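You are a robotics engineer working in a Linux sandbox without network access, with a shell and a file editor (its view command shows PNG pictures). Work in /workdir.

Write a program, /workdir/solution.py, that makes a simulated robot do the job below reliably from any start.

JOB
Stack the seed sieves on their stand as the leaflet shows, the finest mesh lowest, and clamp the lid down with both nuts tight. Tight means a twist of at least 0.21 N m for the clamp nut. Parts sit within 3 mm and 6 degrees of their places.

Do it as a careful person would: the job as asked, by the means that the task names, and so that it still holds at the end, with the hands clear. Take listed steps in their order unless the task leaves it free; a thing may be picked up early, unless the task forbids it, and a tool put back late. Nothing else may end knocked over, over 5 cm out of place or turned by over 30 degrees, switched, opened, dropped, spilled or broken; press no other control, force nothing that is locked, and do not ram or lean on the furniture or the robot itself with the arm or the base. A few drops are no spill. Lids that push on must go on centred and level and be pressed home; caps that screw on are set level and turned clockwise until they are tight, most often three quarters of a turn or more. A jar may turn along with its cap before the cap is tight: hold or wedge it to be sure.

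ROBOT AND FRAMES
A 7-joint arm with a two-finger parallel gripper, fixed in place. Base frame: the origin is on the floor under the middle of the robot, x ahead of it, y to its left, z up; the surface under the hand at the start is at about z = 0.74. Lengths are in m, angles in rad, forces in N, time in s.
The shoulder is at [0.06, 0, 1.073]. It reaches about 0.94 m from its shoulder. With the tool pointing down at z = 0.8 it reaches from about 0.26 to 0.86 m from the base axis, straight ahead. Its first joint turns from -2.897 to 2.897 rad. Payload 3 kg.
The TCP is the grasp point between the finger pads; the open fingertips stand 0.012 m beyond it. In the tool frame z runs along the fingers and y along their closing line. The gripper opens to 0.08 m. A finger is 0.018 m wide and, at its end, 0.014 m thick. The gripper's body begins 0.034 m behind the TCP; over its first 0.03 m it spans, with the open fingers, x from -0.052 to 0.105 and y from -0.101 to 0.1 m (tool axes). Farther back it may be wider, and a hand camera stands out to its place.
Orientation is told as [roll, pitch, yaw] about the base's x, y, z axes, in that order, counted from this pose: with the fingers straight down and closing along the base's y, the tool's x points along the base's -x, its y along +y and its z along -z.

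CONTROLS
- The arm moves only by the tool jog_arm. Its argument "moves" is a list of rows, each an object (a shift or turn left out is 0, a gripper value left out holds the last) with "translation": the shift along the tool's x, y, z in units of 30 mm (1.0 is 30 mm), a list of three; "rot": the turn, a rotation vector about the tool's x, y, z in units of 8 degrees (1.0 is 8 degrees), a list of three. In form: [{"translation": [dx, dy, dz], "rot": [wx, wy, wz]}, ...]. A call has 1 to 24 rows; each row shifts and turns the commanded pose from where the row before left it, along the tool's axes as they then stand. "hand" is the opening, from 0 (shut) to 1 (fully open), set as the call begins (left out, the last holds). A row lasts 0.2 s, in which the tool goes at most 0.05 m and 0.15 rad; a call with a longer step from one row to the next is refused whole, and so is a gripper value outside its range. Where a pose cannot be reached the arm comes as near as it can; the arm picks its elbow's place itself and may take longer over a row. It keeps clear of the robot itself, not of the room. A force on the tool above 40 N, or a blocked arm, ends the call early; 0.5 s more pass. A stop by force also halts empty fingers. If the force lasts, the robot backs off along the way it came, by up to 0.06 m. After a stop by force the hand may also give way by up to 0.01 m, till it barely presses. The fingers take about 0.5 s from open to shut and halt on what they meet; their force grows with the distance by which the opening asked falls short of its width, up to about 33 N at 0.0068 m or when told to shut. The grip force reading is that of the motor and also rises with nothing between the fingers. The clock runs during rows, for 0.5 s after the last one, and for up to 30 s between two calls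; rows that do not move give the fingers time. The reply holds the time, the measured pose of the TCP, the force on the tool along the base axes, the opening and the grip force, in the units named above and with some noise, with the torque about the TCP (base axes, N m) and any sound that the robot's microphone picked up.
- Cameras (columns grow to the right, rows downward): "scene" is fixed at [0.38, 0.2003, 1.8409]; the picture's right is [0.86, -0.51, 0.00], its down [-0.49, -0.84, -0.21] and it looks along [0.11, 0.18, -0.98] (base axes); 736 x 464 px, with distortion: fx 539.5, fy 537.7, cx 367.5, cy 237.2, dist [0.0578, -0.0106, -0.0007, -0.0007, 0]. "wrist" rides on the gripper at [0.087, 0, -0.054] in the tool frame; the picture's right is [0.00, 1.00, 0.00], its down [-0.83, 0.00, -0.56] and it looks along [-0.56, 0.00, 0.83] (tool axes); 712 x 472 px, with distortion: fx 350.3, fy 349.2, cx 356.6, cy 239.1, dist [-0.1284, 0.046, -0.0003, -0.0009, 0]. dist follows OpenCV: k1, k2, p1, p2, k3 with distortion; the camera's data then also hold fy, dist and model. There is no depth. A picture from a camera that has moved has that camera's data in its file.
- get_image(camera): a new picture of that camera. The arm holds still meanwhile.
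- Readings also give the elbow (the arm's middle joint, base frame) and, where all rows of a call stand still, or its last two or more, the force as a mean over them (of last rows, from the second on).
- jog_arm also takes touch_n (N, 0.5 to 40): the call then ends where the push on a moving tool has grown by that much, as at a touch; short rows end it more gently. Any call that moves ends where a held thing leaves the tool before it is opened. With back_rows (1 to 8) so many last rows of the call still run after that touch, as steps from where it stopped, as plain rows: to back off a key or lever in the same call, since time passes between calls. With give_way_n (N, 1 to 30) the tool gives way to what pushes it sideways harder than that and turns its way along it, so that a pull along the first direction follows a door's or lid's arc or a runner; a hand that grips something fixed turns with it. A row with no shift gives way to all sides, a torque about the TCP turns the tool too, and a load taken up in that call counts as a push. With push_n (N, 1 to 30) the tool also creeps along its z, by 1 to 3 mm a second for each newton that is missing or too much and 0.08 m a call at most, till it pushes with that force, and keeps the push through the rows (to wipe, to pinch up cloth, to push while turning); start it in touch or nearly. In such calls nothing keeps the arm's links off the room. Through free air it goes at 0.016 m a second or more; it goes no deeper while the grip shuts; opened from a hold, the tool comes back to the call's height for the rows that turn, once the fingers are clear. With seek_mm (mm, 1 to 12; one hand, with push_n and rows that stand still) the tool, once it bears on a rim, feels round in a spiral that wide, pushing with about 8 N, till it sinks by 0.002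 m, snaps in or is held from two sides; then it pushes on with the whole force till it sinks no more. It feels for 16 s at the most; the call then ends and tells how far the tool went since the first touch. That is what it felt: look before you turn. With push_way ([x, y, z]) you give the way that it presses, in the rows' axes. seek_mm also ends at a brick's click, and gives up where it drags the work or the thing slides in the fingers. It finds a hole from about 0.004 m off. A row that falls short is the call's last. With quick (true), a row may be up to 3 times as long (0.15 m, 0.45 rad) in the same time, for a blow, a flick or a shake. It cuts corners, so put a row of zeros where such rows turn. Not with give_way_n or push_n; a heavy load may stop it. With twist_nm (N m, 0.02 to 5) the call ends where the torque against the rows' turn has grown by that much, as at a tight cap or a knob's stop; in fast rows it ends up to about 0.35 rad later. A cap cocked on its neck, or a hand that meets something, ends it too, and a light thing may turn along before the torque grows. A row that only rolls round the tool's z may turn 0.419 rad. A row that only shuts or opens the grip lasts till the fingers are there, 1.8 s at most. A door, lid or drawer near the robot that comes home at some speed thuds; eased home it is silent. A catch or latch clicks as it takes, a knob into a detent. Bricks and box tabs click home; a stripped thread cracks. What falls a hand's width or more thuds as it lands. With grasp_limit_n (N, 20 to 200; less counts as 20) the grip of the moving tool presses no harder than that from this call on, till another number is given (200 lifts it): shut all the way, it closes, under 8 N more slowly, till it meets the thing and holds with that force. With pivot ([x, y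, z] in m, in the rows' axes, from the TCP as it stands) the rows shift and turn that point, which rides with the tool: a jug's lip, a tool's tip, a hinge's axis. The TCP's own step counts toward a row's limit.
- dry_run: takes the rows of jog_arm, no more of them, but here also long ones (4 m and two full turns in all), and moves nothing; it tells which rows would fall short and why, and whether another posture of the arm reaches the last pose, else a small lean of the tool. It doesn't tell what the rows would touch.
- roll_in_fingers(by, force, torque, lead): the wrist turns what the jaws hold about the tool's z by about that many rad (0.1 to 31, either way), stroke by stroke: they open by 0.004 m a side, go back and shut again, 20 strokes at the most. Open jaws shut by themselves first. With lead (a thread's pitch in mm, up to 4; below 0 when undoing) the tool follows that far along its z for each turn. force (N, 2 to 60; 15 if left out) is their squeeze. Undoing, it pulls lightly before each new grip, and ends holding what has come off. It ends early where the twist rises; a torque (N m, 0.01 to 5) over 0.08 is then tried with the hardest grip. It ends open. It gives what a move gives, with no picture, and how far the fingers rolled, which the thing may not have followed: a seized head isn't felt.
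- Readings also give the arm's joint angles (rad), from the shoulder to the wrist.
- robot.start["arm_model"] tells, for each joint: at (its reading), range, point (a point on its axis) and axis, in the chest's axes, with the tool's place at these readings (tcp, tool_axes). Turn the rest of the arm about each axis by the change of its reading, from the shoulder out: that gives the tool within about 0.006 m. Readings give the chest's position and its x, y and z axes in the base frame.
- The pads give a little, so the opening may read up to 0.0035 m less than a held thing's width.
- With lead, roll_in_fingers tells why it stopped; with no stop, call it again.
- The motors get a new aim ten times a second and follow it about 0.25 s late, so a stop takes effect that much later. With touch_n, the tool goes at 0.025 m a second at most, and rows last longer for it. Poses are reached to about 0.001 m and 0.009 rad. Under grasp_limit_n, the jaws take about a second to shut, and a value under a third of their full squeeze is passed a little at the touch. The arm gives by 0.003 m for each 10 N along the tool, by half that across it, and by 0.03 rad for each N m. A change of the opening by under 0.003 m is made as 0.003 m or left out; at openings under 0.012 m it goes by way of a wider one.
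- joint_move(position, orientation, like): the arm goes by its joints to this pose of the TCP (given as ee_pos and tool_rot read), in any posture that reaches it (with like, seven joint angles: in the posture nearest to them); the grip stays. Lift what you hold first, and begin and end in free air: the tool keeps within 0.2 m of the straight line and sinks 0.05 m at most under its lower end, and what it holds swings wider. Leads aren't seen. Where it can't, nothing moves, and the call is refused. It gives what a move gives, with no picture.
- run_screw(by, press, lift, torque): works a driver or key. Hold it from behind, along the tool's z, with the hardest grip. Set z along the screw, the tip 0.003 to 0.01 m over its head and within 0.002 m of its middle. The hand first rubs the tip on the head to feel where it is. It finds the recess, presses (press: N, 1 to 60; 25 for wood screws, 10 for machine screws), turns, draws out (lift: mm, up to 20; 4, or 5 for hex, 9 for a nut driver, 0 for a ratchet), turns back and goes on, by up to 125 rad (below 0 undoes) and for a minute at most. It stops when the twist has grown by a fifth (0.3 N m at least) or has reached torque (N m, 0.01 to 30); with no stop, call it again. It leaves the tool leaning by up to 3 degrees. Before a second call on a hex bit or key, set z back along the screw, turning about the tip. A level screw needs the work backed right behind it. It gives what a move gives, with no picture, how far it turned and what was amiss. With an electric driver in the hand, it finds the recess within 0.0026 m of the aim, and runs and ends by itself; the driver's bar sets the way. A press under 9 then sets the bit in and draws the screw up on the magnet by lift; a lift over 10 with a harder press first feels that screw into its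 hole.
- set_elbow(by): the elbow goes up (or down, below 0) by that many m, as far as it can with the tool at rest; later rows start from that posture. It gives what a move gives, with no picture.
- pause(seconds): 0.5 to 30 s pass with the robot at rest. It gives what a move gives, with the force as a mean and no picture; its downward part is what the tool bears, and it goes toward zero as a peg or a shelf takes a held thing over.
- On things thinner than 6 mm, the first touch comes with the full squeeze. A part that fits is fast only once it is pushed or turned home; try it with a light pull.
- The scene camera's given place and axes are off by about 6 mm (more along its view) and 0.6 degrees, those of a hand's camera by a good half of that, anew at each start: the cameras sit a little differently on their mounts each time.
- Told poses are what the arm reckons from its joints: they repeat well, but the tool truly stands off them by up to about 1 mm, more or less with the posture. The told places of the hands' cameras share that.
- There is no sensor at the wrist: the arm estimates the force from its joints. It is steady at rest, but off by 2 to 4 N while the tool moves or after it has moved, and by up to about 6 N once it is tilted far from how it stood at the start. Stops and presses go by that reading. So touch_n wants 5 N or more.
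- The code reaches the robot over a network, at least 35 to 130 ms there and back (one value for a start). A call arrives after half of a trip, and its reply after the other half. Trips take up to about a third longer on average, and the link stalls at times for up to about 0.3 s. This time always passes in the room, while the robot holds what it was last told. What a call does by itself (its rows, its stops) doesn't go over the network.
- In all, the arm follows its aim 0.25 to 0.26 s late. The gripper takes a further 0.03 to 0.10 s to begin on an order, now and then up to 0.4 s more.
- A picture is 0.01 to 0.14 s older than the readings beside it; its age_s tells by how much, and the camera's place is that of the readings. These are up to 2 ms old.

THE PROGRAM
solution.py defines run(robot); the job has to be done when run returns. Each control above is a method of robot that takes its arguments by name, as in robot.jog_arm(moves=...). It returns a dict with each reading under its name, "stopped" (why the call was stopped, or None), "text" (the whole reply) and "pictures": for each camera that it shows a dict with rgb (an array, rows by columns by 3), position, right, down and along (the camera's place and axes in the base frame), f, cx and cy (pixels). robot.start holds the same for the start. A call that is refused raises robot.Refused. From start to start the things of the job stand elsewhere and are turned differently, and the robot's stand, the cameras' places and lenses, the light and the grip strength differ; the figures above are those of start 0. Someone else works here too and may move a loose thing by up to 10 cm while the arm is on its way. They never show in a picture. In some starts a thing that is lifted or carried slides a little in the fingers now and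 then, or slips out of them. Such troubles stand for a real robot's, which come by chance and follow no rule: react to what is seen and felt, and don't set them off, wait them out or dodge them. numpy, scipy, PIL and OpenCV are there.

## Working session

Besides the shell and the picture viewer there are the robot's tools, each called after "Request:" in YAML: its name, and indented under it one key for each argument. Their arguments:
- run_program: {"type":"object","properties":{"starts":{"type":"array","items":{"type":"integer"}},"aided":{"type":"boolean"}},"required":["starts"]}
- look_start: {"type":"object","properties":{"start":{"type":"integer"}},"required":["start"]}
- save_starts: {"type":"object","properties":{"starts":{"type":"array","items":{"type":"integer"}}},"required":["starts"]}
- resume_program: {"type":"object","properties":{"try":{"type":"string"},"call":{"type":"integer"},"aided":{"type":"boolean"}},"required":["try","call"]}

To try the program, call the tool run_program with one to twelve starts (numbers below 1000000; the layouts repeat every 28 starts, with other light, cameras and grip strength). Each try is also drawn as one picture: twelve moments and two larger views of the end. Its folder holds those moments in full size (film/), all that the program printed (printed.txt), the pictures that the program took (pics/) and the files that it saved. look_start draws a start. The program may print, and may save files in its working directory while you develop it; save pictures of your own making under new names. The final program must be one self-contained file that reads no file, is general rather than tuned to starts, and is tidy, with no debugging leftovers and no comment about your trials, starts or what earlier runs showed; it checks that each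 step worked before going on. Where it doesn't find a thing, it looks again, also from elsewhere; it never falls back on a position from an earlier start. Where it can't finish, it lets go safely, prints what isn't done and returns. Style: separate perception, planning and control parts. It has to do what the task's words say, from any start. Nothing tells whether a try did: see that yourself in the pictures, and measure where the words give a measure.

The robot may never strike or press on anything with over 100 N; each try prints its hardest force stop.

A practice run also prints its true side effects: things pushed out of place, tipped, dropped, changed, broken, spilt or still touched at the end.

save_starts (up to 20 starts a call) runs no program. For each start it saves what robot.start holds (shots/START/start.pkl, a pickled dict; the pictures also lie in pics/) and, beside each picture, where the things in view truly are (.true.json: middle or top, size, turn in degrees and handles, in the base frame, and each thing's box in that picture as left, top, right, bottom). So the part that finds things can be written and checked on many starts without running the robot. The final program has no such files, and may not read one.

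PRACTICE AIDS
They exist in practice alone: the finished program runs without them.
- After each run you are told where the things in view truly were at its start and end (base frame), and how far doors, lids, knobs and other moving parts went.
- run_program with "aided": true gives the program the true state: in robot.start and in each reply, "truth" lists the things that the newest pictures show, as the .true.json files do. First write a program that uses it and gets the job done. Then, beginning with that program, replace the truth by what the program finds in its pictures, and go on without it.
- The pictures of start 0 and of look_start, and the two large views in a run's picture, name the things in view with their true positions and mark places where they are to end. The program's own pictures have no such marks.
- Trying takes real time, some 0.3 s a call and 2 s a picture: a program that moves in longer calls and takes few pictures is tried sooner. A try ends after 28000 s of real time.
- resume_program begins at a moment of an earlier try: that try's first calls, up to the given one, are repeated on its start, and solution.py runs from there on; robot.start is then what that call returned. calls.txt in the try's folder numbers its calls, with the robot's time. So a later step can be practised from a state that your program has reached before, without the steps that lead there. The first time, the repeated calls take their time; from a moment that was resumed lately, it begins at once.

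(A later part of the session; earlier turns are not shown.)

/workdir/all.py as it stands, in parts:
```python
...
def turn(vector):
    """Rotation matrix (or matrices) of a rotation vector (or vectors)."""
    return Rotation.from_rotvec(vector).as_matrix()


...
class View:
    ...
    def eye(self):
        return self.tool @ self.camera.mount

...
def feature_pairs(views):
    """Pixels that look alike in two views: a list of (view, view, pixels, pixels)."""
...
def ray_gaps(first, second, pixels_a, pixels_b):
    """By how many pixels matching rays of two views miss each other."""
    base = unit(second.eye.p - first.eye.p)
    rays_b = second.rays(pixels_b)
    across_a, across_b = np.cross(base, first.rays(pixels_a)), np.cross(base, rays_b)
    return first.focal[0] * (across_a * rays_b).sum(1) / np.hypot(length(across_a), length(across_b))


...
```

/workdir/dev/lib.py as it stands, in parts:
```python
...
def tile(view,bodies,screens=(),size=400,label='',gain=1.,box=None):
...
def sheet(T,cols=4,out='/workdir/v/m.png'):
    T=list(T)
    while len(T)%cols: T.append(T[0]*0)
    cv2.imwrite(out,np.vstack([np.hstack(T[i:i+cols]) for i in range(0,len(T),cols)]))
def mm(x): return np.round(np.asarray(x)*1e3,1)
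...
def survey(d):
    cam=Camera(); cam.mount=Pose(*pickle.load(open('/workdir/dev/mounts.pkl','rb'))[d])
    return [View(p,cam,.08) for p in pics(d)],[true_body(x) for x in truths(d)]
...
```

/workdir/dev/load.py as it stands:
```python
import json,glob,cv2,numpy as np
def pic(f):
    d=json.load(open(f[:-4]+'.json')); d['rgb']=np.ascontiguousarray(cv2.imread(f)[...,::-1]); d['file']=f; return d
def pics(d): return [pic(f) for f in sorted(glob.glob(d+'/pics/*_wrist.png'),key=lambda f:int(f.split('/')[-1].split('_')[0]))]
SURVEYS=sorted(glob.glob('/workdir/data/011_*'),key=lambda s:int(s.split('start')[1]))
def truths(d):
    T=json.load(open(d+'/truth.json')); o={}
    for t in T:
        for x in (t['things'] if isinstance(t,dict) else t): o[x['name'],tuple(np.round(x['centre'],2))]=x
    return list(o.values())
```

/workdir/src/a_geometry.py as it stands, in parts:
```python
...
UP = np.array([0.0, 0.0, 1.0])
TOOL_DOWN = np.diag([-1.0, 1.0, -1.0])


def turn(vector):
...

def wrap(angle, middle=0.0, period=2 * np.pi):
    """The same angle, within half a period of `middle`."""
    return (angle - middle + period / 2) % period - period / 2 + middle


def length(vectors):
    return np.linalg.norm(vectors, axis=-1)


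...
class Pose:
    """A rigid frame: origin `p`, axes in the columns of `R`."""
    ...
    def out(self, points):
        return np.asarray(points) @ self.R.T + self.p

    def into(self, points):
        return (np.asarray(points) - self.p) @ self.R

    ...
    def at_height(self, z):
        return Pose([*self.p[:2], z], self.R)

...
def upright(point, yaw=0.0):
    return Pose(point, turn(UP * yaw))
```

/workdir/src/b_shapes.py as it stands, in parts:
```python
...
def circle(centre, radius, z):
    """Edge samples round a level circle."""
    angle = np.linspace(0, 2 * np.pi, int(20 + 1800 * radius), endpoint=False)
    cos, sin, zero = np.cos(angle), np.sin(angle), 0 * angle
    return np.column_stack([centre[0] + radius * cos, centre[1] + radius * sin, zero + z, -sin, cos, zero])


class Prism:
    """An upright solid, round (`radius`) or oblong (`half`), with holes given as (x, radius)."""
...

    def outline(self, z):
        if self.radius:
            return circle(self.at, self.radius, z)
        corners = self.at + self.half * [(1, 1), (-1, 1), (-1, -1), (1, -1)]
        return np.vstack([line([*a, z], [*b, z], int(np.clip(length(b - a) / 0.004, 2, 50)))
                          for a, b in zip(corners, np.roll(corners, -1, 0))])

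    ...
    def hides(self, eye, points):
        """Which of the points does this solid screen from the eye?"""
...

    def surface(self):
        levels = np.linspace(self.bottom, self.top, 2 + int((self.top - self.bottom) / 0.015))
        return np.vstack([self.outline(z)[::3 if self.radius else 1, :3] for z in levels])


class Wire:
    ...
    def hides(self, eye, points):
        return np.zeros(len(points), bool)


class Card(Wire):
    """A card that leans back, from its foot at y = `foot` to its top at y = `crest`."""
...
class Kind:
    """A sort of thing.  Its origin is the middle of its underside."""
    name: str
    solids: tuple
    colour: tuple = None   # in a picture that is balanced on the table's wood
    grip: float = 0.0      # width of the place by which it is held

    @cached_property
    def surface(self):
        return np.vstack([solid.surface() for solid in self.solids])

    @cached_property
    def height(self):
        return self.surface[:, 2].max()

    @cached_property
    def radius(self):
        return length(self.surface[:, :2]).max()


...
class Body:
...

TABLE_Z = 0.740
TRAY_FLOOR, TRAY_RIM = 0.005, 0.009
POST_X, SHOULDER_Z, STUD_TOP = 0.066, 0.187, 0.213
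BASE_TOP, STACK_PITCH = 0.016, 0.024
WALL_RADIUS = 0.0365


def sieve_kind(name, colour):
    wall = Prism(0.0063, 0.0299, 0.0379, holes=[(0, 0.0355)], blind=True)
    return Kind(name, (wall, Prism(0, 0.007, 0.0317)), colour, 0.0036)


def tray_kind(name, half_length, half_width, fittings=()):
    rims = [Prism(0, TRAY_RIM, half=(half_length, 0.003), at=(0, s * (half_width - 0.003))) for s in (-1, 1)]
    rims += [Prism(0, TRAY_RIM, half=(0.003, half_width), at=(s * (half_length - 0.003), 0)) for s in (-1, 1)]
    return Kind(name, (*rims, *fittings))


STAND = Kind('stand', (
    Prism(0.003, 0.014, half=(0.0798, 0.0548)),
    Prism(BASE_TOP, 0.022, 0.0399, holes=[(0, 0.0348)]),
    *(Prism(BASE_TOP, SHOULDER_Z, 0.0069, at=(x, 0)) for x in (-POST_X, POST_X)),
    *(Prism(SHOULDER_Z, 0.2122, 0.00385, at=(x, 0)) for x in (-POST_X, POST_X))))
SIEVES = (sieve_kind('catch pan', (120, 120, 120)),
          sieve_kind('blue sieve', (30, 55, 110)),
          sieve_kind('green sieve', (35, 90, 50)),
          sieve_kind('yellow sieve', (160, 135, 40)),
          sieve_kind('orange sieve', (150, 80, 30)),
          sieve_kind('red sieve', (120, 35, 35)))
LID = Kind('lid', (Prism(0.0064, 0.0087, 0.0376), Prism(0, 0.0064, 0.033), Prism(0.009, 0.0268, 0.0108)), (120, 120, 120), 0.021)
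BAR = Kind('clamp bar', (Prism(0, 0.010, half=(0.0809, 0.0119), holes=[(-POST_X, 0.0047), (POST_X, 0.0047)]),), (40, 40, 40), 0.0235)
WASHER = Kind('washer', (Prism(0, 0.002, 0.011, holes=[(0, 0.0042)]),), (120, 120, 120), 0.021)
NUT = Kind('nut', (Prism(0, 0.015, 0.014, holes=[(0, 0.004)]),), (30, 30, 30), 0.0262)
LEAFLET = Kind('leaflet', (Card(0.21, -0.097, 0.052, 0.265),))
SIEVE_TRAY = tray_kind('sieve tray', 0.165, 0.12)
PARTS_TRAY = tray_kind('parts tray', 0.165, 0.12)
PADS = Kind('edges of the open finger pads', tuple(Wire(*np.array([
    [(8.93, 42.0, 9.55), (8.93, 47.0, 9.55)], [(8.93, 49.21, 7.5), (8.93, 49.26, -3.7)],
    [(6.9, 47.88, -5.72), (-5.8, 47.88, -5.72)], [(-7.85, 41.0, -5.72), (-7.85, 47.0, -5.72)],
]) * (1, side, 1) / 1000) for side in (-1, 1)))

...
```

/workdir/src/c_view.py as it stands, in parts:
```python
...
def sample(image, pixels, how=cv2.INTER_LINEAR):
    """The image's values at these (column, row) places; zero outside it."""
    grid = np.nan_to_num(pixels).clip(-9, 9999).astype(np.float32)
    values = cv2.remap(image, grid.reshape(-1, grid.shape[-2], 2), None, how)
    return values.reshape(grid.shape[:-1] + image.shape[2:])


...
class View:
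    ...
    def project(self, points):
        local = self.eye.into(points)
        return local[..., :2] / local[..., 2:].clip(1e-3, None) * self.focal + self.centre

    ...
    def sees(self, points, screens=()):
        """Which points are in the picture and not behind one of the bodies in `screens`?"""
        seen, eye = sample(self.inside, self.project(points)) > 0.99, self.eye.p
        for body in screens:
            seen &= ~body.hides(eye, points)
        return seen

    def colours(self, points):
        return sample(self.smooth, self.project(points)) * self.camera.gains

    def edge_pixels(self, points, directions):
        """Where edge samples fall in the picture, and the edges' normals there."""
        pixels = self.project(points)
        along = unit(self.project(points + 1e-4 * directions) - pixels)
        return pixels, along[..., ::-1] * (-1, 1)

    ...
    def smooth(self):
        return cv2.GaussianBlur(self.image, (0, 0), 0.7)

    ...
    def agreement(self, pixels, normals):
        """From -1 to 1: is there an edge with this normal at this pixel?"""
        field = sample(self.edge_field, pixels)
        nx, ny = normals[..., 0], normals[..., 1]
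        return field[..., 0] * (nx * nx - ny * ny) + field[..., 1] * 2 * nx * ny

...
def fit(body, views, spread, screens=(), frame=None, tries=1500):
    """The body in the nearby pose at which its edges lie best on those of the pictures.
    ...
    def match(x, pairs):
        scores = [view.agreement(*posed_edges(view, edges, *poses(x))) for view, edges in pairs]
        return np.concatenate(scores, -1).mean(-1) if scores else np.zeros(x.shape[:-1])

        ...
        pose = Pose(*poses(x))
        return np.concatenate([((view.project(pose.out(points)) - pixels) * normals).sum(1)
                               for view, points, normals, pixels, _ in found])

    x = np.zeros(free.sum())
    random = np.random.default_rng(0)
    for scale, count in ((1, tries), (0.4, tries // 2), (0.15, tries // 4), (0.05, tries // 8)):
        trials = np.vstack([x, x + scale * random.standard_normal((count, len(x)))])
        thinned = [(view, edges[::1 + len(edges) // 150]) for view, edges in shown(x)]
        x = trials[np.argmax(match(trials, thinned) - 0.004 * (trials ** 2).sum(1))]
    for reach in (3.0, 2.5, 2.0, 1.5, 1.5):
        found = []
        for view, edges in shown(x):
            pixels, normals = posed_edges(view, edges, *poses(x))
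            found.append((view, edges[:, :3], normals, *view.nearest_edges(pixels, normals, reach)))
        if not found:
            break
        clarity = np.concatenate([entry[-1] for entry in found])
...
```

View /workdir/v/m.png

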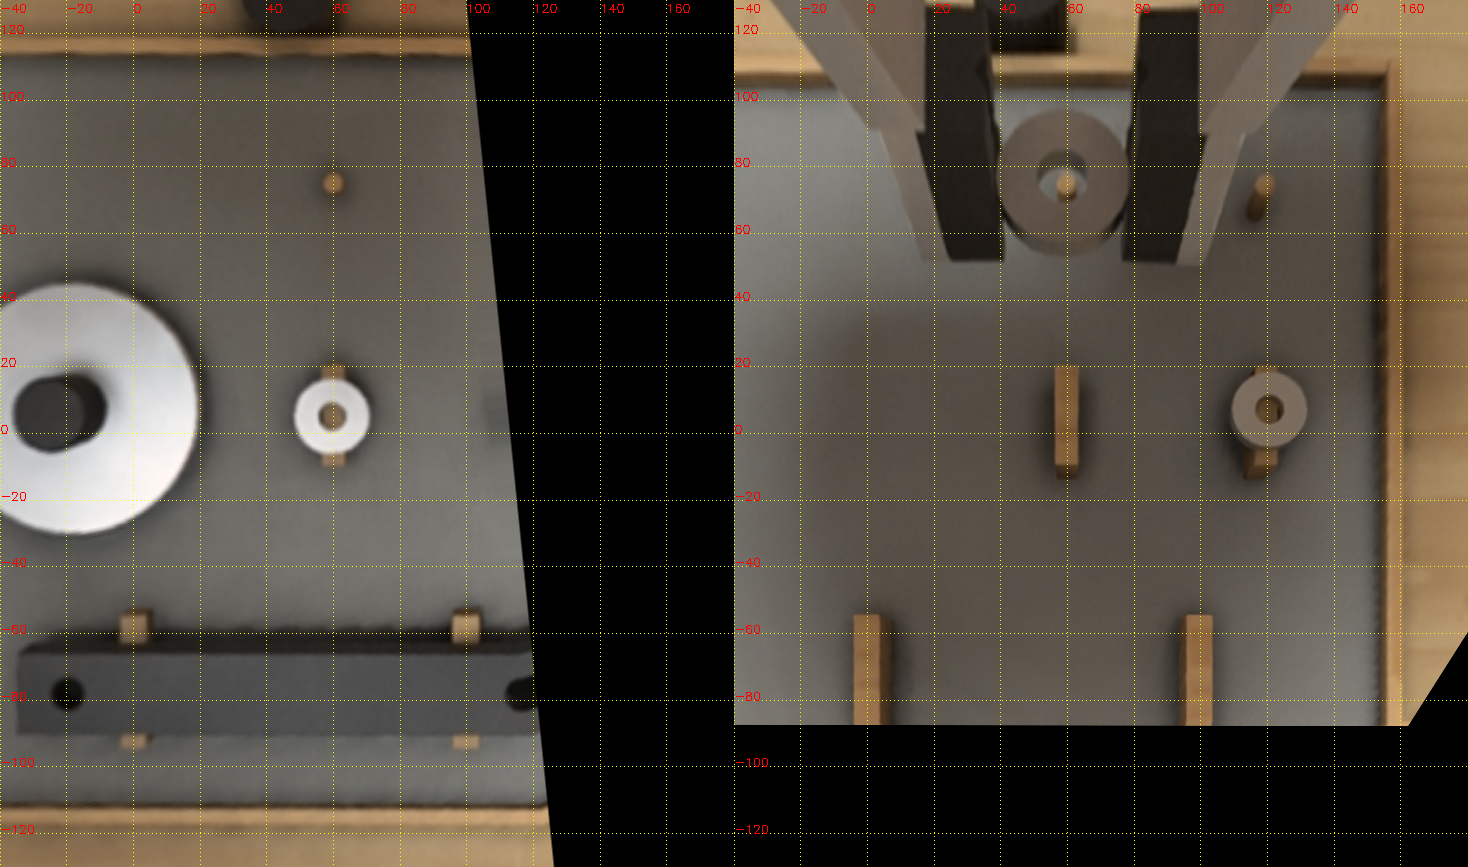

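```bash
cd /workdir/src && cat > /workdir/dev/ed.py <<'E'
class F:
    def __init__(s,n): s.n='/workdir/src/'+n; s.s=open(s.n).read()
    def rep(s,a,b):
        assert s.s.count(a)==1,(s.s.count(a),a); s.s=s.s.replace(a,b); s.save(); return s
    def cut(s,a,b,new):
        assert s.s.count(a)==1,(s.s.count(a),a); i=s.s.index(a); j=s.s.index(b,i+1) if b else len(s.s); s.s=s.s[:i]+new+s.s[j:]; s.save(); return s
    def save(s): open(s.n,'w').write(s.s)
E
cd ../dev && python - <<'E'
from ed import F
f=F('b_shapes.py')
f.rep('''    def outline(self, z):
        if self.radius:
            return circle(self.at, self.radius, z)
        corners = self.at + self.half * [(1, 1), (-1, 1), (-1, -1), (1, -1)]
''','''    def moved(self, x, z):
        other = copy(self)
        other.bottom, other.top, other.at = self.bottom + z, self.top + z, self.at + (x, 0)
        other.hole_ends = tuple(end + z for end in self.hole_ends)
        other.holes = [(centre + (x, 0), bore) for centre, bore in self.holes]
        return other

    def border(self, grown):
        """Points round the top face, so far outside its edge."""
        return self.outline(self.top, grown)[:, :3]

    def outline(self, z, grown=0.0):
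        if self.radius:
            return circle(self.at, self.radius + grown, z)
        corners = self.at + (self.half + grown) * [(1, 1), (-1, 1), (-1, -1), (1, -1)]
''')
f.rep('''    def surface(self):
        return self.corner +''','''    def border(self, grown):
        return self.samples[:, :3] + grown * np.cross(self.samples[:, 3:], self.axes[2])

    def surface(self):
        return self.corner +''')
f.rep('''    """A sort of thing.  Its origin is the middle of its underside."""''','''    """A sort of thing.  Its origin is the middle of its underside; it is known by its first solid."""''')
f.rep('''    grip: float = 0.0      # width of the place by which it is held
''','''    grip: float = 0.0      # width of the place by which it is held
    patch: tuple = None    # radius and height of a ring on which a round thing shows its colour
''')
f.cut('TABLE_Z = ','PADS = ','''TABLE_Z = 0.740
WOOD = (165, 143, 112)
TRAY_HALF, TRAY_FLOOR, TRAY_RIM, RISER_TOP = (0.165, 0.120), 0.005, 0.009, 0.013
POST_X, SHOULDER_Z, STUD_TOP = 0.066, 0.187, 0.213
BASE_TOP, STACK_PITCH, WALL_RADIUS = 0.016, 0.024, 0.0365


def sieve_kind(name, colour):
    wall = Prism(0.0063, 0.0299, 0.0379, holes=[(0, 0.0355)], blind=True)
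    return Kind(name, (wall, Prism(0, 0.007, 0.0317)), colour, 0.0036, (WALL_RADIUS, 0.025))


def tray_kind(name, fittings=()):
    x, y = TRAY_HALF
    floor = Prism(0, TRAY_FLOOR, half=(x - 0.006, y - 0.006))
    rims = [Prism(0, TRAY_RIM, half=(x, 0.003), at=(0, side * (y - 0.003))) for side in (-1, 1)]
    rims += [Prism(0, TRAY_RIM, half=(0.003, y), at=(side * (x - 0.003), 0)) for side in (-1, 1)]
    return Kind(name, (floor, *rims, *fittings), (111, 113, 115))


STAND = Kind('stand', (
    Prism(0.003, 0.014, half=(0.0798, 0.0548)),
    Prism(BASE_TOP, 0.022, 0.0399, holes=[(0, 0.0348)]),
    *(Prism(BASE_TOP, SHOULDER_Z, 0.0069, at=(x, 0)) for x in (-POST_X, POST_X)),
    *(Prism(SHOULDER_Z, 0.2122, 0.00385, at=(x, 0)) for x in (-POST_X, POST_X))), (57, 67, 64))
# In the leaflet's order: the pan, then the meshes from the finest to the coarsest.
SIEVES = (sieve_kind('catch pan', (101, 100, 101)),
          sieve_kind('blue sieve', (38, 55, 92)),
          sieve_kind('green sieve', (42, 75, 50)),
          sieve_kind('yellow sieve', (140, 119, 49)),
          sieve_kind('orange sieve', (132, 73, 35)),
          sieve_kind('red sieve', (101, 38, 34)))
LID = Kind('lid', (Prism(0.0064, 0.0087, 0.0376), Prism(0, 0.0064, 0.033), Prism(0.009, 0.0268, 0.0108)),
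           (42, 41, 41), 0.021, (0.006, 0.024))
BAR = Kind('clamp bar', (Prism(0, 0.010, half=(0.0809, 0.0119), holes=[(-POST_X, 0.0047), (POST_X, 0.0047)]),),
           (52, 52, 54), 0.0235)
WASHER = Kind('washer', (Prism(0, 0.002, 0.011, holes=[(0, 0.0042)]),), (120, 113, 106), 0.021, (0.0075, 0.002))
NUT = Kind('nut', (Prism(0, 0.015, 0.014, holes=[(0, 0.004)], blind=True),), (40, 38, 36), 0.0262, (0.009, 0.013))
LEAFLET = Kind('leaflet', (Card(0.21, -0.097, 0.052, 0.265),), (175, 171, 166))
SIEVE_TRAY = tray_kind('sieve tray')
PARTS_TRAY = tray_kind('parts tray', (
    *(Prism(TRAY_FLOOR, RISER_TOP, half=(0.004, 0.020), at=(x, -0.075)) for x in (0.0, 0.1)),
    *(Prism(TRAY_FLOOR, RISER_TOP, half=(0.0035, 0.015), at=(x, 0.005)) for x in (0.06, 0.12)),
    *(Prism(TRAY_FLOOR, RISER_TOP, 0.003, at=(x, 0.075)) for x in (0.06, 0.12))))
''')
f=F('a_geometry.py')
f.rep('''TOOL_DOWN = np.diag([-1.0, 1.0, -1.0])
''','''TOOL_DOWN = np.diag([-1.0, 1.0, -1.0])
SHOULDER = np.array([0.06, 0.0, 1.073])
''')
f.rep('''def wrap(''','''def bearing(point):
    """The direction in which a point lies from the robot's shoulder."""
    return np.arctan2(point[1] - SHOULDER[1], point[0] - SHOULDER[0])


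def distance_out(points):
    return length((points - SHOULDER)[..., :2])


def grid_round(centre, radius, step):
    """Points of a level grid within a circle."""
    ticks = np.arange(-np.floor(radius / step), radius / step + 1e-9) * step
    offsets = np.stack(np.meshgrid(ticks, ticks, [0.0]), -1).reshape(-1, 3)
    return centre + offsets[length(offsets) <= radius + 1e-9]


def wrap(''')
E
cat > ../src/e_detect.py <<'E'
def tone(rgb):
    """Colour as two log ratios, which shade leaves alone, and a log brightness."""
    logs = np.log(np.clip(rgb, 0, None) + np.float32(10))
    return np.stack([logs[..., 0] - logs[..., 1], logs[..., 1] - logs[..., 2], logs.mean(-1)], -1)


def likeness(rgb, colour):
    """From 0 to 1: how like this colour these pixels are."""
    wanted = tone(colour)
    gap = tone(rgb) - wanted
    hue_gap = length(gap[..., :2]) / (0.09 + 0.25 * length(wanted[:2]))
    return np.exp(-0.5 * (hue_gap ** 2 + (gap[..., 2] / 0.35) ** 2)).astype(np.float32)


def balance(camera, views):
    """Set the colour gains so that the table's wood has its usual colour."""
    pixels = np.vstack([view.smooth[::6, ::6].reshape(-1, 3) for view in views])
    red, yellow, level = tone(pixels).T
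    wood = (red > 0) & (red < 0.3) & (yellow > 0.1) & (yellow < 0.5) & (level > np.median(level) - 0.2)
    if wood.sum() > 100:
        camera.gains = (WOOD / np.median(pixels[wood], 0)).astype(np.float32)


def looks_right(body, views, screens=()):
    """Has a round thing the colours of its kind?"""
    kind, votes = body.kind, []
    if kind.patch is None:
        return True
    radius, z = kind.patch
    for view in views:
        own, around = (body.pose.out(circle((0, 0), r, z)[:, :3]) for r in (radius, 0.026))
        own = own[view.sees(own, [view.fingers, *screens])]
        if len(own) < 12:
            continue
        colour = np.median(view.colours(own), 0)
        if kind in SIEVES:
            nearest = min(SIEVES, key=lambda other: length((tone(other.colour) - tone(colour))[:2]))
            votes.append(nearest is kind and likeness(colour, kind.colour) > 0.03)
        elif kind is WASHER:
            votes.append(likeness(colour, kind.colour) > 0.08)
        else:
            darker = np.percentile(tone(view.colours(around))[:, 2], 60) - tone(colour)[2]
            votes.append(darker > 0.3 and likeness(colour, kind.colour) > 0.02)
    return bool(votes) and np.mean(votes) >= 0.5


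def best_apart(scores, places, count, apart):
    """Indices of the best scores, no two of them at places nearer than `apart`."""
    scores, chosen = scores.copy(), []
    while len(chosen) < count and len(scores) and scores.max() > 0.1:
        chosen.append(scores.argmax())
        scores[length(places - places[chosen[-1]]) < apart] = 0
    return chosen


def thinned(points, count):
    return points[np.linspace(0, len(points), count, endpoint=False).astype(int)]


def spot_round(kind, view, places, screens):
    """Poses at which the view may show a round thing: its colour is there, and so is its rim."""
    tint = cv2.dilate(likeness(view.smooth * view.camera.gains, kind.colour), np.ones((9, 9)))
    patch = thinned(circle((0, 0), *kind.patch), 8)[:, :3]
    places = places[sample(tint, view.project(places[:, None] + patch)).mean(1) > 0.15]
    if len(places):
        places = places[view.sees(places + UP * kind.height, screens)]
    if not len(places):
        return []
    rim = thinned(kind.solids[0].outline(kind.solids[0].top), 28)
    fine = np.array(list(product(*[(-0.00225, -0.00075, 0.00075, 0.00225)] * 2, [0])))
    normals = view.edge_pixels(places[:, None] + rim[:, :3], rim[:, 3:])[1]
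    scores = np.array([view.agreement(view.project(places[:, None] + (rim[:, :3] + step)), normals).mean(1) for step in fine])
    places = places + fine[scores.argmax(0)]
    return [Pose(places[i]) for i in best_apart(scores.max(0), places, 4, kind.radius)]


def spot_oblong(kind, views, places, yaws, screens, count=2):
    """Poses at which the views may show a straight-sided thing: its colour fills its outline and ends there."""
    margin = np.clip(0.06 * kind.radius, 0.005, 0.012)
    ring = np.vstack([thinned(kind.solids[0].border(grown), 28) for grown in (-margin, margin)])
    tints = [likeness(view.smooth * view.camera.gains, kind.colour) * view.inside for view in views]
    if kind is not LEAFLET:
        tops = places + UP * kind.solids[0].top
        fills = [sample(cv2.dilate(tint, np.ones((int(kind.radius ** 2 * 2000),) * 2)), view.project(tops))
                 * view.sees(tops, screens) for view, tint in zip(views, tints)]
        places = places[np.max(fills, 0) > 0.55]
    if not len(places):
        return []
    scores = []
    for yaw in yaws:
        points = (places[:, None] + upright((0, 0, 0), yaw).out(ring)).astype(np.float32)
        pixels = [view.project(points) for view in views]
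        seen = sum(sample(view.inside, at) for view, at in zip(views, pixels))
        shade = sum(sample(tint, at) for tint, at in zip(tints, pixels)) / seen.clip(1, None)
        scores.append(shade[:, :28].mean(1) - shade[:, 28:].mean(1))
    best = np.argmax(scores, 0)
    return [upright(places[i], yaws[best[i]]) for i in best_apart(np.max(scores, 0), places, count, kind.radius)]


def facing_robot(pose):
    """Of a level pose and its half turn, the one whose y points away from the robot."""
    return upright(pose.p, wrap(pose.yaw, bearing(pose.p) - np.pi / 2, np.pi))


class Scene:
    """What is known of the table: the stand with what is on it, the trays, the leaflet and the loose parts."""

    GOOD_MATCH = 0.27

    def __init__(self):
        self.stand = self.leaflet = None
        self.trays, self.loose = [], []

    def screens(self):
        return [body for body in (self.stand, self.leaflet) if body]

    def obstacles(self, but=None):
        return [body for body in self.screens() + self.trays + self.loose if body is not but]

    def mount(self, kind, x, z):
        """Make a part that has been put on the stand part of the stand's shape."""
        solids = self.stand.kind.solids + tuple(solid.moved(x, z) for solid in kind.solids)
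        self.stand = replace(self.stand, kind=replace(STAND, solids=solids))

    def on_ground(self, places, kind=None):
        """The places, each at the height at which a thing of this kind would lie there."""
        places = np.array(places, float, ndmin=2)
        places[:, 2] = TABLE_Z
        for tray in self.trays:
            local = tray.pose.into(places)[:, :2]
            places[(abs(local) < TRAY_HALF).all(1), 2] = TABLE_Z + TRAY_FLOOR
            overhang = {BAR: (0.05, 0), WASHER: (0.001, 0)}.get(kind)
            for riser in tray.kind.solids:
                if overhang and riser.top == RISER_TOP:
                    places[(abs(local - riser.at) < riser.half + overhang).all(1), 2] = TABLE_Z + RISER_TOP
        return places

    def find_stand(self, views):
        """Search the views for the stand; tell whether it was found."""
        places = grid_round(np.r_[SHOULDER[:2], TABLE_Z], 0.85, 0.006)
        poses = spot_oblong(STAND, views, places[distance_out(places) > 0.3], np.arange(0, np.pi, 0.09), [], 3)
        kind = self.stand.kind if self.stand else STAND
        found = [fit(Body(kind, facing_robot(pose)), views, [0.004, 0.004, 0.002, 0, 0, 0.05], tries=4000) for pose in poses]
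        best = max(found, key=lambda body: body.match, default=None)
        if best and best.match > 0.22:
            self.stand = best
        return self.stand is best and best is not None

    def find_surroundings(self, views):
        """Find the leaflet behind the stand and the two trays beside it."""
        stand = self.stand.pose.at_height(TABLE_Z)
        spread = [0.005, 0.005, 0, 0, 0, 0.025]
        places = grid_round(stand.out([0, 0.33, 0]), 0.2, 0.008)
        for pose in spot_oblong(LEAFLET, views, places, stand.yaw + np.arange(-0.45, 0.46, 0.04), [], 1):
            self.leaflet = fit(Body(LEAFLET, pose), views, spread, [self.stand])
        self.trays = []
        for kind, side in ((SIEVE_TRAY, -1), (PARTS_TRAY, 1)):
            places = grid_round(stand.out([side * 0.29, 0.03, 0]), 0.18, 0.008)
            for pose in spot_oblong(kind, views, places, stand.yaw + np.arange(-0.45, 0.46, 0.04), [], 1):
                self.trays.append(fit(Body(kind, pose), views, spread, self.screens(), tries=3000))

    def detect(self, kind, views, near, radius):
        """The things of this kind that the views show lying within `radius` of a place, the clearest first."""
        places = grid_round(np.r_[near[:2], 0], radius, 0.006 if kind.patch else 0.004)
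        places = self.on_ground(places[abs(distance_out(places) - 0.62) < 0.36], kind)
        screens = self.screens()
        if kind.patch:
            poses = [pose for view in views for pose in spot_round(kind, view, places, screens[1:])]
        else:
            poses = map(facing_robot, spot_oblong(kind, views, places, np.arange(0, np.pi, 0.06), screens))
        lean = {NUT: 0.15, WASHER: 0.0, BAR: 0.0}.get(kind, 0.02)
        spread = [0.002, 0.002, 0.001, lean, lean, 0 if kind.patch else 0.03]
        found = []
        for pose in poses:
            if any(length(pose.p - body.pose.p) < 0.003 for body in found) or not looks_right(Body(kind, pose), views, screens):
                continue
            body = fit(Body(kind, pose), views, spread, screens)
            if body.match > self.GOOD_MATCH and self.stands_free(body, views):
                found.append(body)
        found.sort(key=lambda body: -body.match)
        return [body for i, body in enumerate(found)
                if all(length(body.pose.p - better.pose.p) > 1.5 * kind.solids[0].half[1] for better in found[:i])]

    def stands_free(self, body, views):
        """Is a find in plain sight and of the right colours, so that it is no part of something else?"""
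        rim = body.pose.out(body.kind.solids[0].border(0))
        shown = max(view.sees(rim, [view.fingers, *self.screens()]).mean() for view in views)
        return shown > 0.6 and looks_right(body, views, self.screens())


E
python - <<'E'
from ed import F
F('c_view.py').rep('''    values = cv2.remap(image, grid.reshape(-1, grid.shape[-2], 2), None, how)
    return values.reshape(grid.shape[:-1] + image.shape[2:])''','''    count = grid.size // 2
    rows = np.pad(grid.reshape(-1, 2), ((0, 1024 - count % 1024), (0, 0))).reshape(-1, 1024, 2)
    values = cv2.remap(image, rows, None, how).reshape((-1,) + image.shape[2:])
    return values[:count].reshape(grid.shape[:-1] + image.shape[2:])''').rep("        thinned = [(view","        sparse = [(view").rep("match(trials, thinned)","match(trials, sparse)")
E
cat > t5.py <<'E'
from lib import *
for d in SURVEYS[int(sys.argv[1])::2]:
    V,B=survey(d); cam=V[0].camera; W=[V[i] for i in(1,2,5,6)]; balance(cam,W)
    sc=Scene(); t=time.time(); sc.find_stand(W); t1=time.time(); sc.find_surroundings(W); t2=time.time()
    def rep(b):
        o=min([x for x in B if x.kind is b.kind],key=lambda x:length(x.pose.p-b.pose.p))
        e=length(o.pose.out(UP*b.kind.height/2)-b.pose.out(UP*b.kind.height/2))
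        return f"{e*1e3:.1f}/{b.match:.2f}"+(f"(t{np.degrees(b.pose.tilt):.0f}|{o.tilt})" if o.tilt or b.pose.tilt>.05 else '')
    s=[f"{b.kind.name[:6]} "+rep(b) for b in sc.obstacles()]
    for k in (*SIEVES,LID,BAR,WASHER,NUT): s.append(k.name[:3]+' '+' '.join(rep(b) for b in sc.detect(k,W,sc.stand.pose.p,.65)))
    print(d[-3:],f'{t1-t:.0f} {t2-t1:.0f} {time.time()-t2:.0f}s',', '.join(s))
E
export OMP_NUM_THREADS=1; (python t5.py 0 > o0 2>&1 & python t5.py 1 > o1 2>&1; wait; cat o0 o1)
```

```text
rt1 3 2 11s stand 1.7/0.53, leafle 1.7/0.81, sieve  0.4/0.51, parts  0.5/0.44, cat 372.9/0.31, blu 3.0/0.59, gre 1.6/0.57, yel 1.6/0.64, ora 3.3/0.60, red 1.1/0.61, lid 1.8/0.70, cla 1.0/0.62, was 0.3/0.35, nut 1.1/0.67 0.8/0.61 124.4/0.43(t13|0)
rt4 3 2 10s stand 1.2/0.54, leafle 1.2/0.79, sieve  0.7/0.49, parts  0.6/0.48, cat 1.0/0.46, blu 1.4/0.58, gre 1.3/0.55, yel 0.8/0.66, ora 0.9/0.58, red 1.4/0.59, lid 0.8/0.67, cla 1.2/0.63, was 1.0/0.36 109.6/0.28, nut 1.2/0.63 1.1/0.52(t18|18) 137.9/0.42(t19|18)
t13 3 2 11s stand 1.1/0.47, leafle 0.7/0.76, sieve  0.6/0.49, parts  0.5/0.42, cat 1.1/0.45, blu 1.5/0.58, gre 1.8/0.55, yel 1.1/0.63, ora 1.6/0.58, red 1.0/0.59, lid 1.2/0.69, cla 0.4/0.58, was 0.8/0.37, nut 0.3/0.62 1.4/0.45(t16|17) 148.7/0.44(t15|0) 185.7/0.34(t10|0)
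t17 3 2 10s stand 1.3/0.53, leafle 1.0/0.80, sieve  0.9/0.51, parts  0.4/0.42, cat 401.8/0.29, blu 1.9/0.65(t2|3), gre 1.0/0.55, yel 1.1/0.66, ora 2.8/0.60, red 1.5/0.61, lid 1.8/0.68, cla 0.9/0.51, was 0.5/0.39, nut 0.2/0.67 169.8/0.44(t18|0) 3.1/0.35(t11|18) 205.4/0.32(t9|0) 72.5/0.27(t6|0)
t20 3 2 12s stand 1.4/0.52, leafle 1.1/0.82, sieve  1.6/0.50, parts  0.7/0.47, cat 2.2/0.49 337.6/0.29, blu 2.2/0.58, gre 1.9/0.56, yel 1.7/0.67, ora 2.5/0.60, red 1.8/0.59, lid 1.8/0.68, cla 0.8/0.61, was 0.9/0.39, nut 1.1/0.64 1.6/0.60 164.7/0.40(t21|0) 189.4/0.32(t9|0)
t23 3 2 11s stand 1.6/0.52, leafle 0.5/0.79, sieve  0.7/0.50, parts  1.3/0.46, cat 1.4/0.46, blu 1.5/0.58, gre 1.6/0.56, yel 1.4/0.66, ora 1.7/0.59, red 1.7/0.61, lid 1.7/0.68, cla 0.8/0.59, was 1.6/0.37 149.6/0.30, nut 1.7/0.67 1.9/0.51(t20|21) 90.7/0.42(t21|0) 164.0/0.33(t9|0)
rt2 3 2 11s stand 1.6/0.52, leafle 0.6/0.79, sieve  1.4/0.50, parts  0.4/0.45, cat 2.0/0.50, blu 1.5/0.58, gre 1.6/0.55, yel 1.2/0.68, ora 3.0/0.59, red 0.9/0.59, lid 1.5/0.66, cla 0.3/0.57, was 1.4/0.39, nut 1.4/0.67 96.2/0.42(t18|0) 3.0/0.37(t17|19) 163.0/0.33(t9|0)
rt7 3 2 12s stand 2.1/0.52, leafle 0.5/0.67, sieve  1.2/0.47, parts  1.2/0.44, cat 2.2/0.48, blu 2.3/0.57, gre 2.0/0.55, yel 2.1/0.67, ora 2.5/0.59, red 2.0/0.59, lid 0.9/0.72, cla 1.7/0.59, was 1.4/0.34 1.4/0.33, nut 1.7/0.65(t4|0) 1.7/0.60(t3|0) 116.2/0.37(t15|0) 161.5/0.32(t17|0)
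t15 3 2 12s stand 1.3/0.54, leafle 0.9/0.78, sieve  0.0/0.51, parts  0.6/0.44, cat 1.0/0.49, blu 1.6/0.59, gre 0.9/0.57, yel 0.9/0.68, ora 1.5/0.60, red 1.2/0.59(t2|3), lid 1.7/0.66, cla 0.5/0.58, was 0.7/0.37, nut 0.6/0.65 1.1/0.58(t17|17) 110.5/0.43(t20|17) 210.4/0.33(t7|17)
t18 3 2 14s stand 1.5/0.48, leafle 1.6/0.80, sieve  1.2/0.49, parts  0.2/0.45, cat 1.3/0.48, blu 1.5/0.64, gre 1.5/0.55, yel 1.3/0.65, ora 2.7/0.59, red 1.1/0.57, lid 0.8/0.64, cla 0.4/0.56, was 0.8/0.39, nut 0.5/0.64 1.3/0.62 119.6/0.41(t23|0) 186.8/0.28(t3|0)
t21 2 2 10s stand 1.0/0.50, leafle 0.4/0.79, sieve  0.7/0.52, parts  0.3/0.44, cat 1.3/0.51 425.4/0.28, blu 2.4/0.61, gre 1.9/0.58, yel 0.9/0.65, ora 2.5/0.59, red 2.3/0.64, lid 0.9/0.64, cla 1.5/0.53, was 1.4/0.37, nut 1.6/0.63 2.0/0.63 119.9/0.43(t17|0) 221.5/0.33(t16|0)
t24 3 2 13s stand 1.4/0.49, leafle 2.1/0.78, sieve  1.3/0.51, parts  1.5/0.47, cat 1.9/0.45 329.2/0.27, blu 1.1/0.58, gre 2.1/0.54(t1|3), yel 0.8/0.65, ora 2.0/0.55, red 0.7/0.58, lid 2.5/0.67, cla 1.7/0.60, was 2.9/0.35 2.7/0.34, nut 1.8/0.67 3.2/0.44(t19|20) 109.2/0.39(t17|0)
```

```bash
cd /workdir/dev && cat > t6.py <<'E'
from lib import *
for d in SURVEYS[int(sys.argv[1])::2]:
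    V,B=survey(d); cam=V[0].camera; balance(cam,V); pairs=feature_pairs(V); m0=cam.mount; f0=V[0].focal.copy(); c0=V[0].centre.copy()
    def g(x):
        cam.mount=Pose(R=turn(x[:3]))@m0@Pose([0,0,x[3]*.09])
        for v in V: v.focal=f0*(1+x[3]); v.centre=c0+(x[4:6]*1e3 if len(x)>4 else 0)
        return np.concatenate([ray_gaps(*p) for p in pairs])
    o=[]
    for n in(4,6):
        r=least_squares(g,np.zeros(n),loss='cauchy',f_scale=.35,x_scale=1e-3); o.append(mm(r.x))
    g(np.zeros(6))
    E=[]
    for b in B:
        if b.kind in (STAND,SIEVES[1],SIEVES[3],SIEVES[4],LID,BAR):
            f=fit(b,V,[.002,.002,.003,0,0,.02*(b.kind in(STAND,BAR))],[B[0]] if b is not B[0] else []); E.append(mm(B[0].pose.R.T@(f.pose.p-b.pose.p)))
    print(d[-3:],*o,*E)
E
export OMP_NUM_THREADS=1; (python t6.py 0 > o0 2>&1 & python t6.py 1 > o1 2>&1; wait; cat o0 o1)
```

```text
rt1 [-0.2 -0.2  0.1 -0.7] [ 0.7  5.   1.  -4.  -0.4 -2.5] [ 0.1  0.7 -0.8] [-0.4  0.8 -2.6] [ 0.   0.7 -0.7] [ 0.   0.9 -2.4] [-0.1  0.8 -1.1] [ 0.4  0.6 -0.5]
rt4 [-0.  -0.3 -0.  -0.1] [ 1.   4.   0.9 -3.1 -0.4 -2.1] [-0.8  0.5 -0.9] [-1.   0.4 -0.8] [-0.7  0.1 -0.5] [-1.   0.6 -0.7] [-0.   0.6 -0.9] [ 0.1  1.2 -0.6]
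t13 [-0.1 -0.7 -0.  -1.3] [ 0.7  4.3  0.7 -5.4 -0.4 -2.6] [-0.   0.4 -1. ] [-0.8  0.8 -1.2] [-0.2  0.7 -1. ] [-0.9  1.  -2.3] [ 0.2  0.9 -0.7] [ 0.5  0.1 -0.6]
t17 [-0.1  0.2  0.1  0.2] [ 0.2  4.5  0.3 -2.9 -0.1 -2.2] [ 0.   0.1 -1. ] [-0.6 -0.3 -1.2] [ 0.4 -0.4 -1. ] [ 0.4  0.6 -1.5] [ 0.2 -0.4 -1. ] [ 0.5  0.  -0.6]
t20 [ 0.1 -0.5 -0.1 -1.2] [ 1.7  2.8  1.9 -3.5 -0.8 -1.6] [ 0.6 -0.3 -1.1] [ 0.3  0.4 -1.7] [ 1.2  0.4 -0.9] [ 0.2  1.1 -2.3] [ 1.3  0.1 -1.3] [ 1.  -0.6 -0.4]
t23 [-0.2 -0.4 -0.1 -0.5] [ 0.6  0.9  0.8 -1.1 -0.3 -0.6] [ 0.4 -0.5 -1.2] [ 0.6 -0.6 -0.5] [ 0.6 -1.  -0.4] [ 0.7 -0.4 -1. ] [ 0.5 -0.7 -1.9] [ 0.  -0.5 -0.8]
rt2 [ 0.3 -0.9  0.4 -1.8] [ 0.9  5.5  1.3 -5.8 -0.3 -3.2] [ 0.4 -0.7 -1.1] [ 0.4 -0.3 -1.6] [ 0.7 -0.7 -0.7] [ 0.9  0.  -1.8] [ 0.5 -0.4 -0.9] [-0.2 -0.3  0.1]
rt7 [ 0.1 -0.2 -0.1 -0.5] [ 0.6  2.1  0.5 -2.2 -0.2 -1.2] [-0.6  0.3 -2.1] [-0.8 -1.  -2.4] [-0.4 -0.5 -2.1] [-1.2 -0.1 -2.9] [-0.2  0.3 -1.8] [-0.9  0.8 -1.2]
t15 [ 0.  -0.5  0.1 -0.9] [ 0.3  6.7  0.7 -6.3 -0.1 -3.8] [-0.   0.8 -0.7] [-0.5 -0.1 -1. ] [ 0.5  0.3 -0.6] [-0.2  0.1 -1. ] [ 0.4  1.2 -1. ] [-0.4  0.3 -0.3]
t18 [-0.1 -0.3 -0.6 -2. ] [  3.3  22.5   4.5 -19.9  -1.4 -11.2] [ 0.7  0.7 -0.9] [-0.1  0.6 -1.7] [ 0.6  0.7 -0.8] [ 0.1  1.1 -1.3] [ 0.6  0.7 -0.9] [-0.   0.7 -0.3]
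t21 [-0.   0.4 -0.1  0.7] [ 0.5  3.9  0.5 -1.9 -0.2 -1.8] [-0.2 -0.1 -1.1] [ 0.3 -0.3 -2. ] [ 0.7 -0.4 -0.5] [-0.3 -0.6 -2. ] [ 0.3  0.  -1.8] [-0.4 -0.1 -0.6]
t24 [ 0.4 -0.9 -0.4 -2.8] [ 1.2  9.3  0.8 -8.  -0.3 -4.8] [ 0.6 -0.9 -0.9] [-0.1  0.1 -1.6] [ 0.5 -0.4 -0.5] [ 0.9  0.4 -1.7] [ 1.6 -0.7 -1.3] [ 0.8 -1.4 -0.8]
```

```bash
cd /workdir/dev && python - <<'E'
from ed import F
F('b_shapes.py').cut('    [(8.93, 42.0','])','''    [(8.93, 42.0, 8.95), (8.93, 47.0, 8.95)], [(8.93, 49.21, 6.9), (8.93, 49.26, -4.3)],
    [(6.9, 47.88, -6.32), (-5.8, 47.88, -6.32)], [(-7.85, 41.0, -6.32), (-7.85, 47.0, -6.32)],
''')
f=F('e_detect.py')
f.rep("best_apart(scores.max(0), places, 4, kind.radius)","best_apart(scores.max(0) - 0.12, places, 10, kind.radius)")
f.rep('''            if any(length(pose.p - body.pose.p) < 0.003 for body in found) or not looks_right(Body(kind, pose), views, screens):
                continue''','''            if any(length(pose.p - body.pose.p) < 0.003 for body in found) or not self.stands_free(Body(kind, pose), views):
                continue''')
f.rep('''        return shown > 0.6 and looks_right(body, views, self.screens())''','''        middle = body.pose.out(UP * body.kind.height / 2)
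        larger = [other for other in self.loose if other.kind.radius > body.kind.radius + 0.005 or other.kind is LID is not body.kind]
        inside = any(other.hides(middle + UP, middle[None] - 0.05 * UP)[0] for other in larger)
        return shown > 0.6 and not inside and looks_right(body, views, self.screens())''')
import pickle,numpy as np
m=pickle.load(open('mounts.pkl','rb')); pickle.dump({k:(p-[0,0,.0006],R) for k,(p,R) in m.items()},open('mounts.pkl','wb'))
s=open('t5.py').read()
s=s.replace("    for k in (*SIEVES,LID,BAR,WASHER,NUT): s.append(k.name[:3]+' '+' '.join(rep(b) for b in sc.detect(k,W,sc.stand.pose.p,.65)))","""    s=[]
    for k in (LID,*SIEVES[::-1],BAR,WASHER,NUT):
        F=sc.detect(k,W,sc.stand.pose.p,.65); sc.loose+=F[:1+(k in(WASHER,NUT))]; s.append(k.name[:3]+' '+' '.join(rep(b) for b in F))""")
open('t5.py','w').write(s)
E
export OMP_NUM_THREADS=1; (python t5.py 0 > o0 2>&1 & python t5.py 1 > o1 2>&1; wait; cat o0 o1)
```

```text
rt1 3 2 15s lid 1.5/0.70, red 1.4/0.62, ora 2.2/0.61, yel 1.4/0.64, gre 1.0/0.58, blu 2.2/0.60, cat 1.4/0.47 232.8/0.38, cla 0.7/0.62, was 0.7/0.35 1.6/0.32 81.5/0.28, nut 1.0/0.67 0.9/0.61 174.9/0.38(t5|0)
rt4 3 2 12s lid 0.7/0.67, red 1.1/0.59, ora 1.0/0.58, yel 0.7/0.66, gre 1.0/0.55, blu 1.6/0.58, cat 0.6/0.46 299.3/0.35, cla 1.2/0.63, was 0.7/0.36 0.6/0.34, nut 1.1/0.63 0.7/0.52(t18|18)
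t13 3 2 13s lid 1.0/0.69, red 0.9/0.60, ora 1.2/0.59, yel 0.8/0.63, gre 1.4/0.55, blu 1.3/0.58, cat 1.9/0.43 217.9/0.32, cla 0.4/0.58, was 1.1/0.37 1.3/0.33, nut 0.6/0.62 1.7/0.45(t16|17)
t17 2 2 12s lid 1.5/0.68, red 1.3/0.61, ora 2.3/0.60, yel 0.7/0.66, gre 0.8/0.55, blu 1.9/0.65(t2|3), cat 0.9/0.49 197.9/0.35, cla 0.6/0.51, was 0.2/0.39 84.3/0.35 0.1/0.34, nut 0.3/0.67 2.7/0.35(t11|18) 71.9/0.28(t7|0)
t20 3 2 14s lid 1.6/0.68, red 1.4/0.59, ora 2.1/0.60, yel 1.3/0.67, gre 1.7/0.56, blu 1.6/0.59, cat 1.9/0.49 218.6/0.36, cla 0.9/0.61, was 0.8/0.39 1.7/0.34, nut 1.1/0.64 1.5/0.60
t23 3 2 13s lid 1.4/0.68, red 1.4/0.61, ora 1.3/0.60, yel 1.1/0.66, gre 1.3/0.56, blu 1.0/0.59, cat 1.0/0.46 185.7/0.36, cla 0.7/0.59, was 1.1/0.37 0.8/0.34, nut 1.5/0.68 3.4/0.38(t14|21)
rt2 3 2 15s lid 1.3/0.66, red 0.4/0.60, ora 2.4/0.59, yel 0.9/0.68, gre 1.2/0.55, blu 1.1/0.58, cat 1.6/0.50 202.1/0.36, cla 0.6/0.57, was 1.3/0.39 1.3/0.36 86.7/0.29, nut 1.4/0.67 1.5/0.55(t18|19)
rt7 3 2 14s lid 0.7/0.72, red 1.6/0.59, ora 2.1/0.59, yel 1.6/0.67, gre 1.7/0.56, blu 1.9/0.57, cat 1.7/0.49 192.8/0.37, cla 1.6/0.59, was 1.1/0.34 1.1/0.33, nut 1.6/0.65(t4|0) 1.5/0.60(t3|0) 210.6/0.33(t10|0)
t15 3 2 14s lid 1.6/0.66, red 1.1/0.59(t2|3), ora 1.1/0.61, yel 0.6/0.68, gre 0.7/0.58, blu 1.4/0.59, cat 0.6/0.49 209.7/0.37, cla 0.4/0.58, was 0.7/0.37 86.3/0.35 0.9/0.34, nut 0.9/0.65 1.3/0.58(t17|17)
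t18 3 2 17s lid 0.8/0.64, red 0.9/0.58, ora 2.0/0.59, yel 0.9/0.65, gre 1.2/0.55, blu 1.1/0.64, cat 1.0/0.48 225.4/0.33, cla 0.6/0.56, was 0.8/0.39 0.6/0.34 86.7/0.32, nut 0.8/0.64 1.3/0.62
t21 2 2 12s lid 0.6/0.64, red 1.8/0.65, ora 2.0/0.60, yel 0.6/0.65, gre 1.5/0.59, blu 1.6/0.62, cat 1.0/0.51 195.5/0.39, cla 1.5/0.53, was 1.2/0.37 0.3/0.33 83.7/0.27, nut 1.2/0.64 1.7/0.63 179.6/0.36
t24 3 2 16s lid 2.3/0.67, red 0.5/0.59, ora 1.8/0.55, yel 0.8/0.65, gre 1.7/0.54(t1|3), blu 0.7/0.58, cat 1.5/0.45 221.0/0.32, cla 1.7/0.60, was 2.9/0.35 2.6/0.35, nut 1.6/0.67 4.7/0.33(t11|20)
```

```bash
cd /workdir/dev && cat > t7.py <<'E'
from lib import *
T=[]
for d in [s for s in SURVEYS if s.endswith(('t1','t17','t15','t21'))]:
    V,B=survey(d); cam=V[0].camera; W=[V[i] for i in(1,2,5,6)]; balance(cam,W)
    sc=Scene(); sc.find_stand(W); sc.find_surroundings(W)
    sc.loose=[b for b in B if b.kind in (LID,*SIEVES,BAR)]
    for k in (WASHER,NUT):
        for b in sc.detect(k,W,sc.stand.pose.p,.65):
            e=min(length(x.pose.p-b.pose.p) for x in B if x.kind is k)
            if e>.01 or (k is NUT and b.match<.4):
                v=max(W,key=lambda v:v.sees(b.surface,[v.fingers]).mean()**3/length(v.eye.p-b.pose.p))
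                c=v.project(b.pose.p); T.append(tile(v,[b],size=300,label=f'{k.name} {b.match:.2f} {e:.3f}',box=[c-30,c+30]))
sheet(T,5)
E
python t7.py
```

```text
(no output)
```

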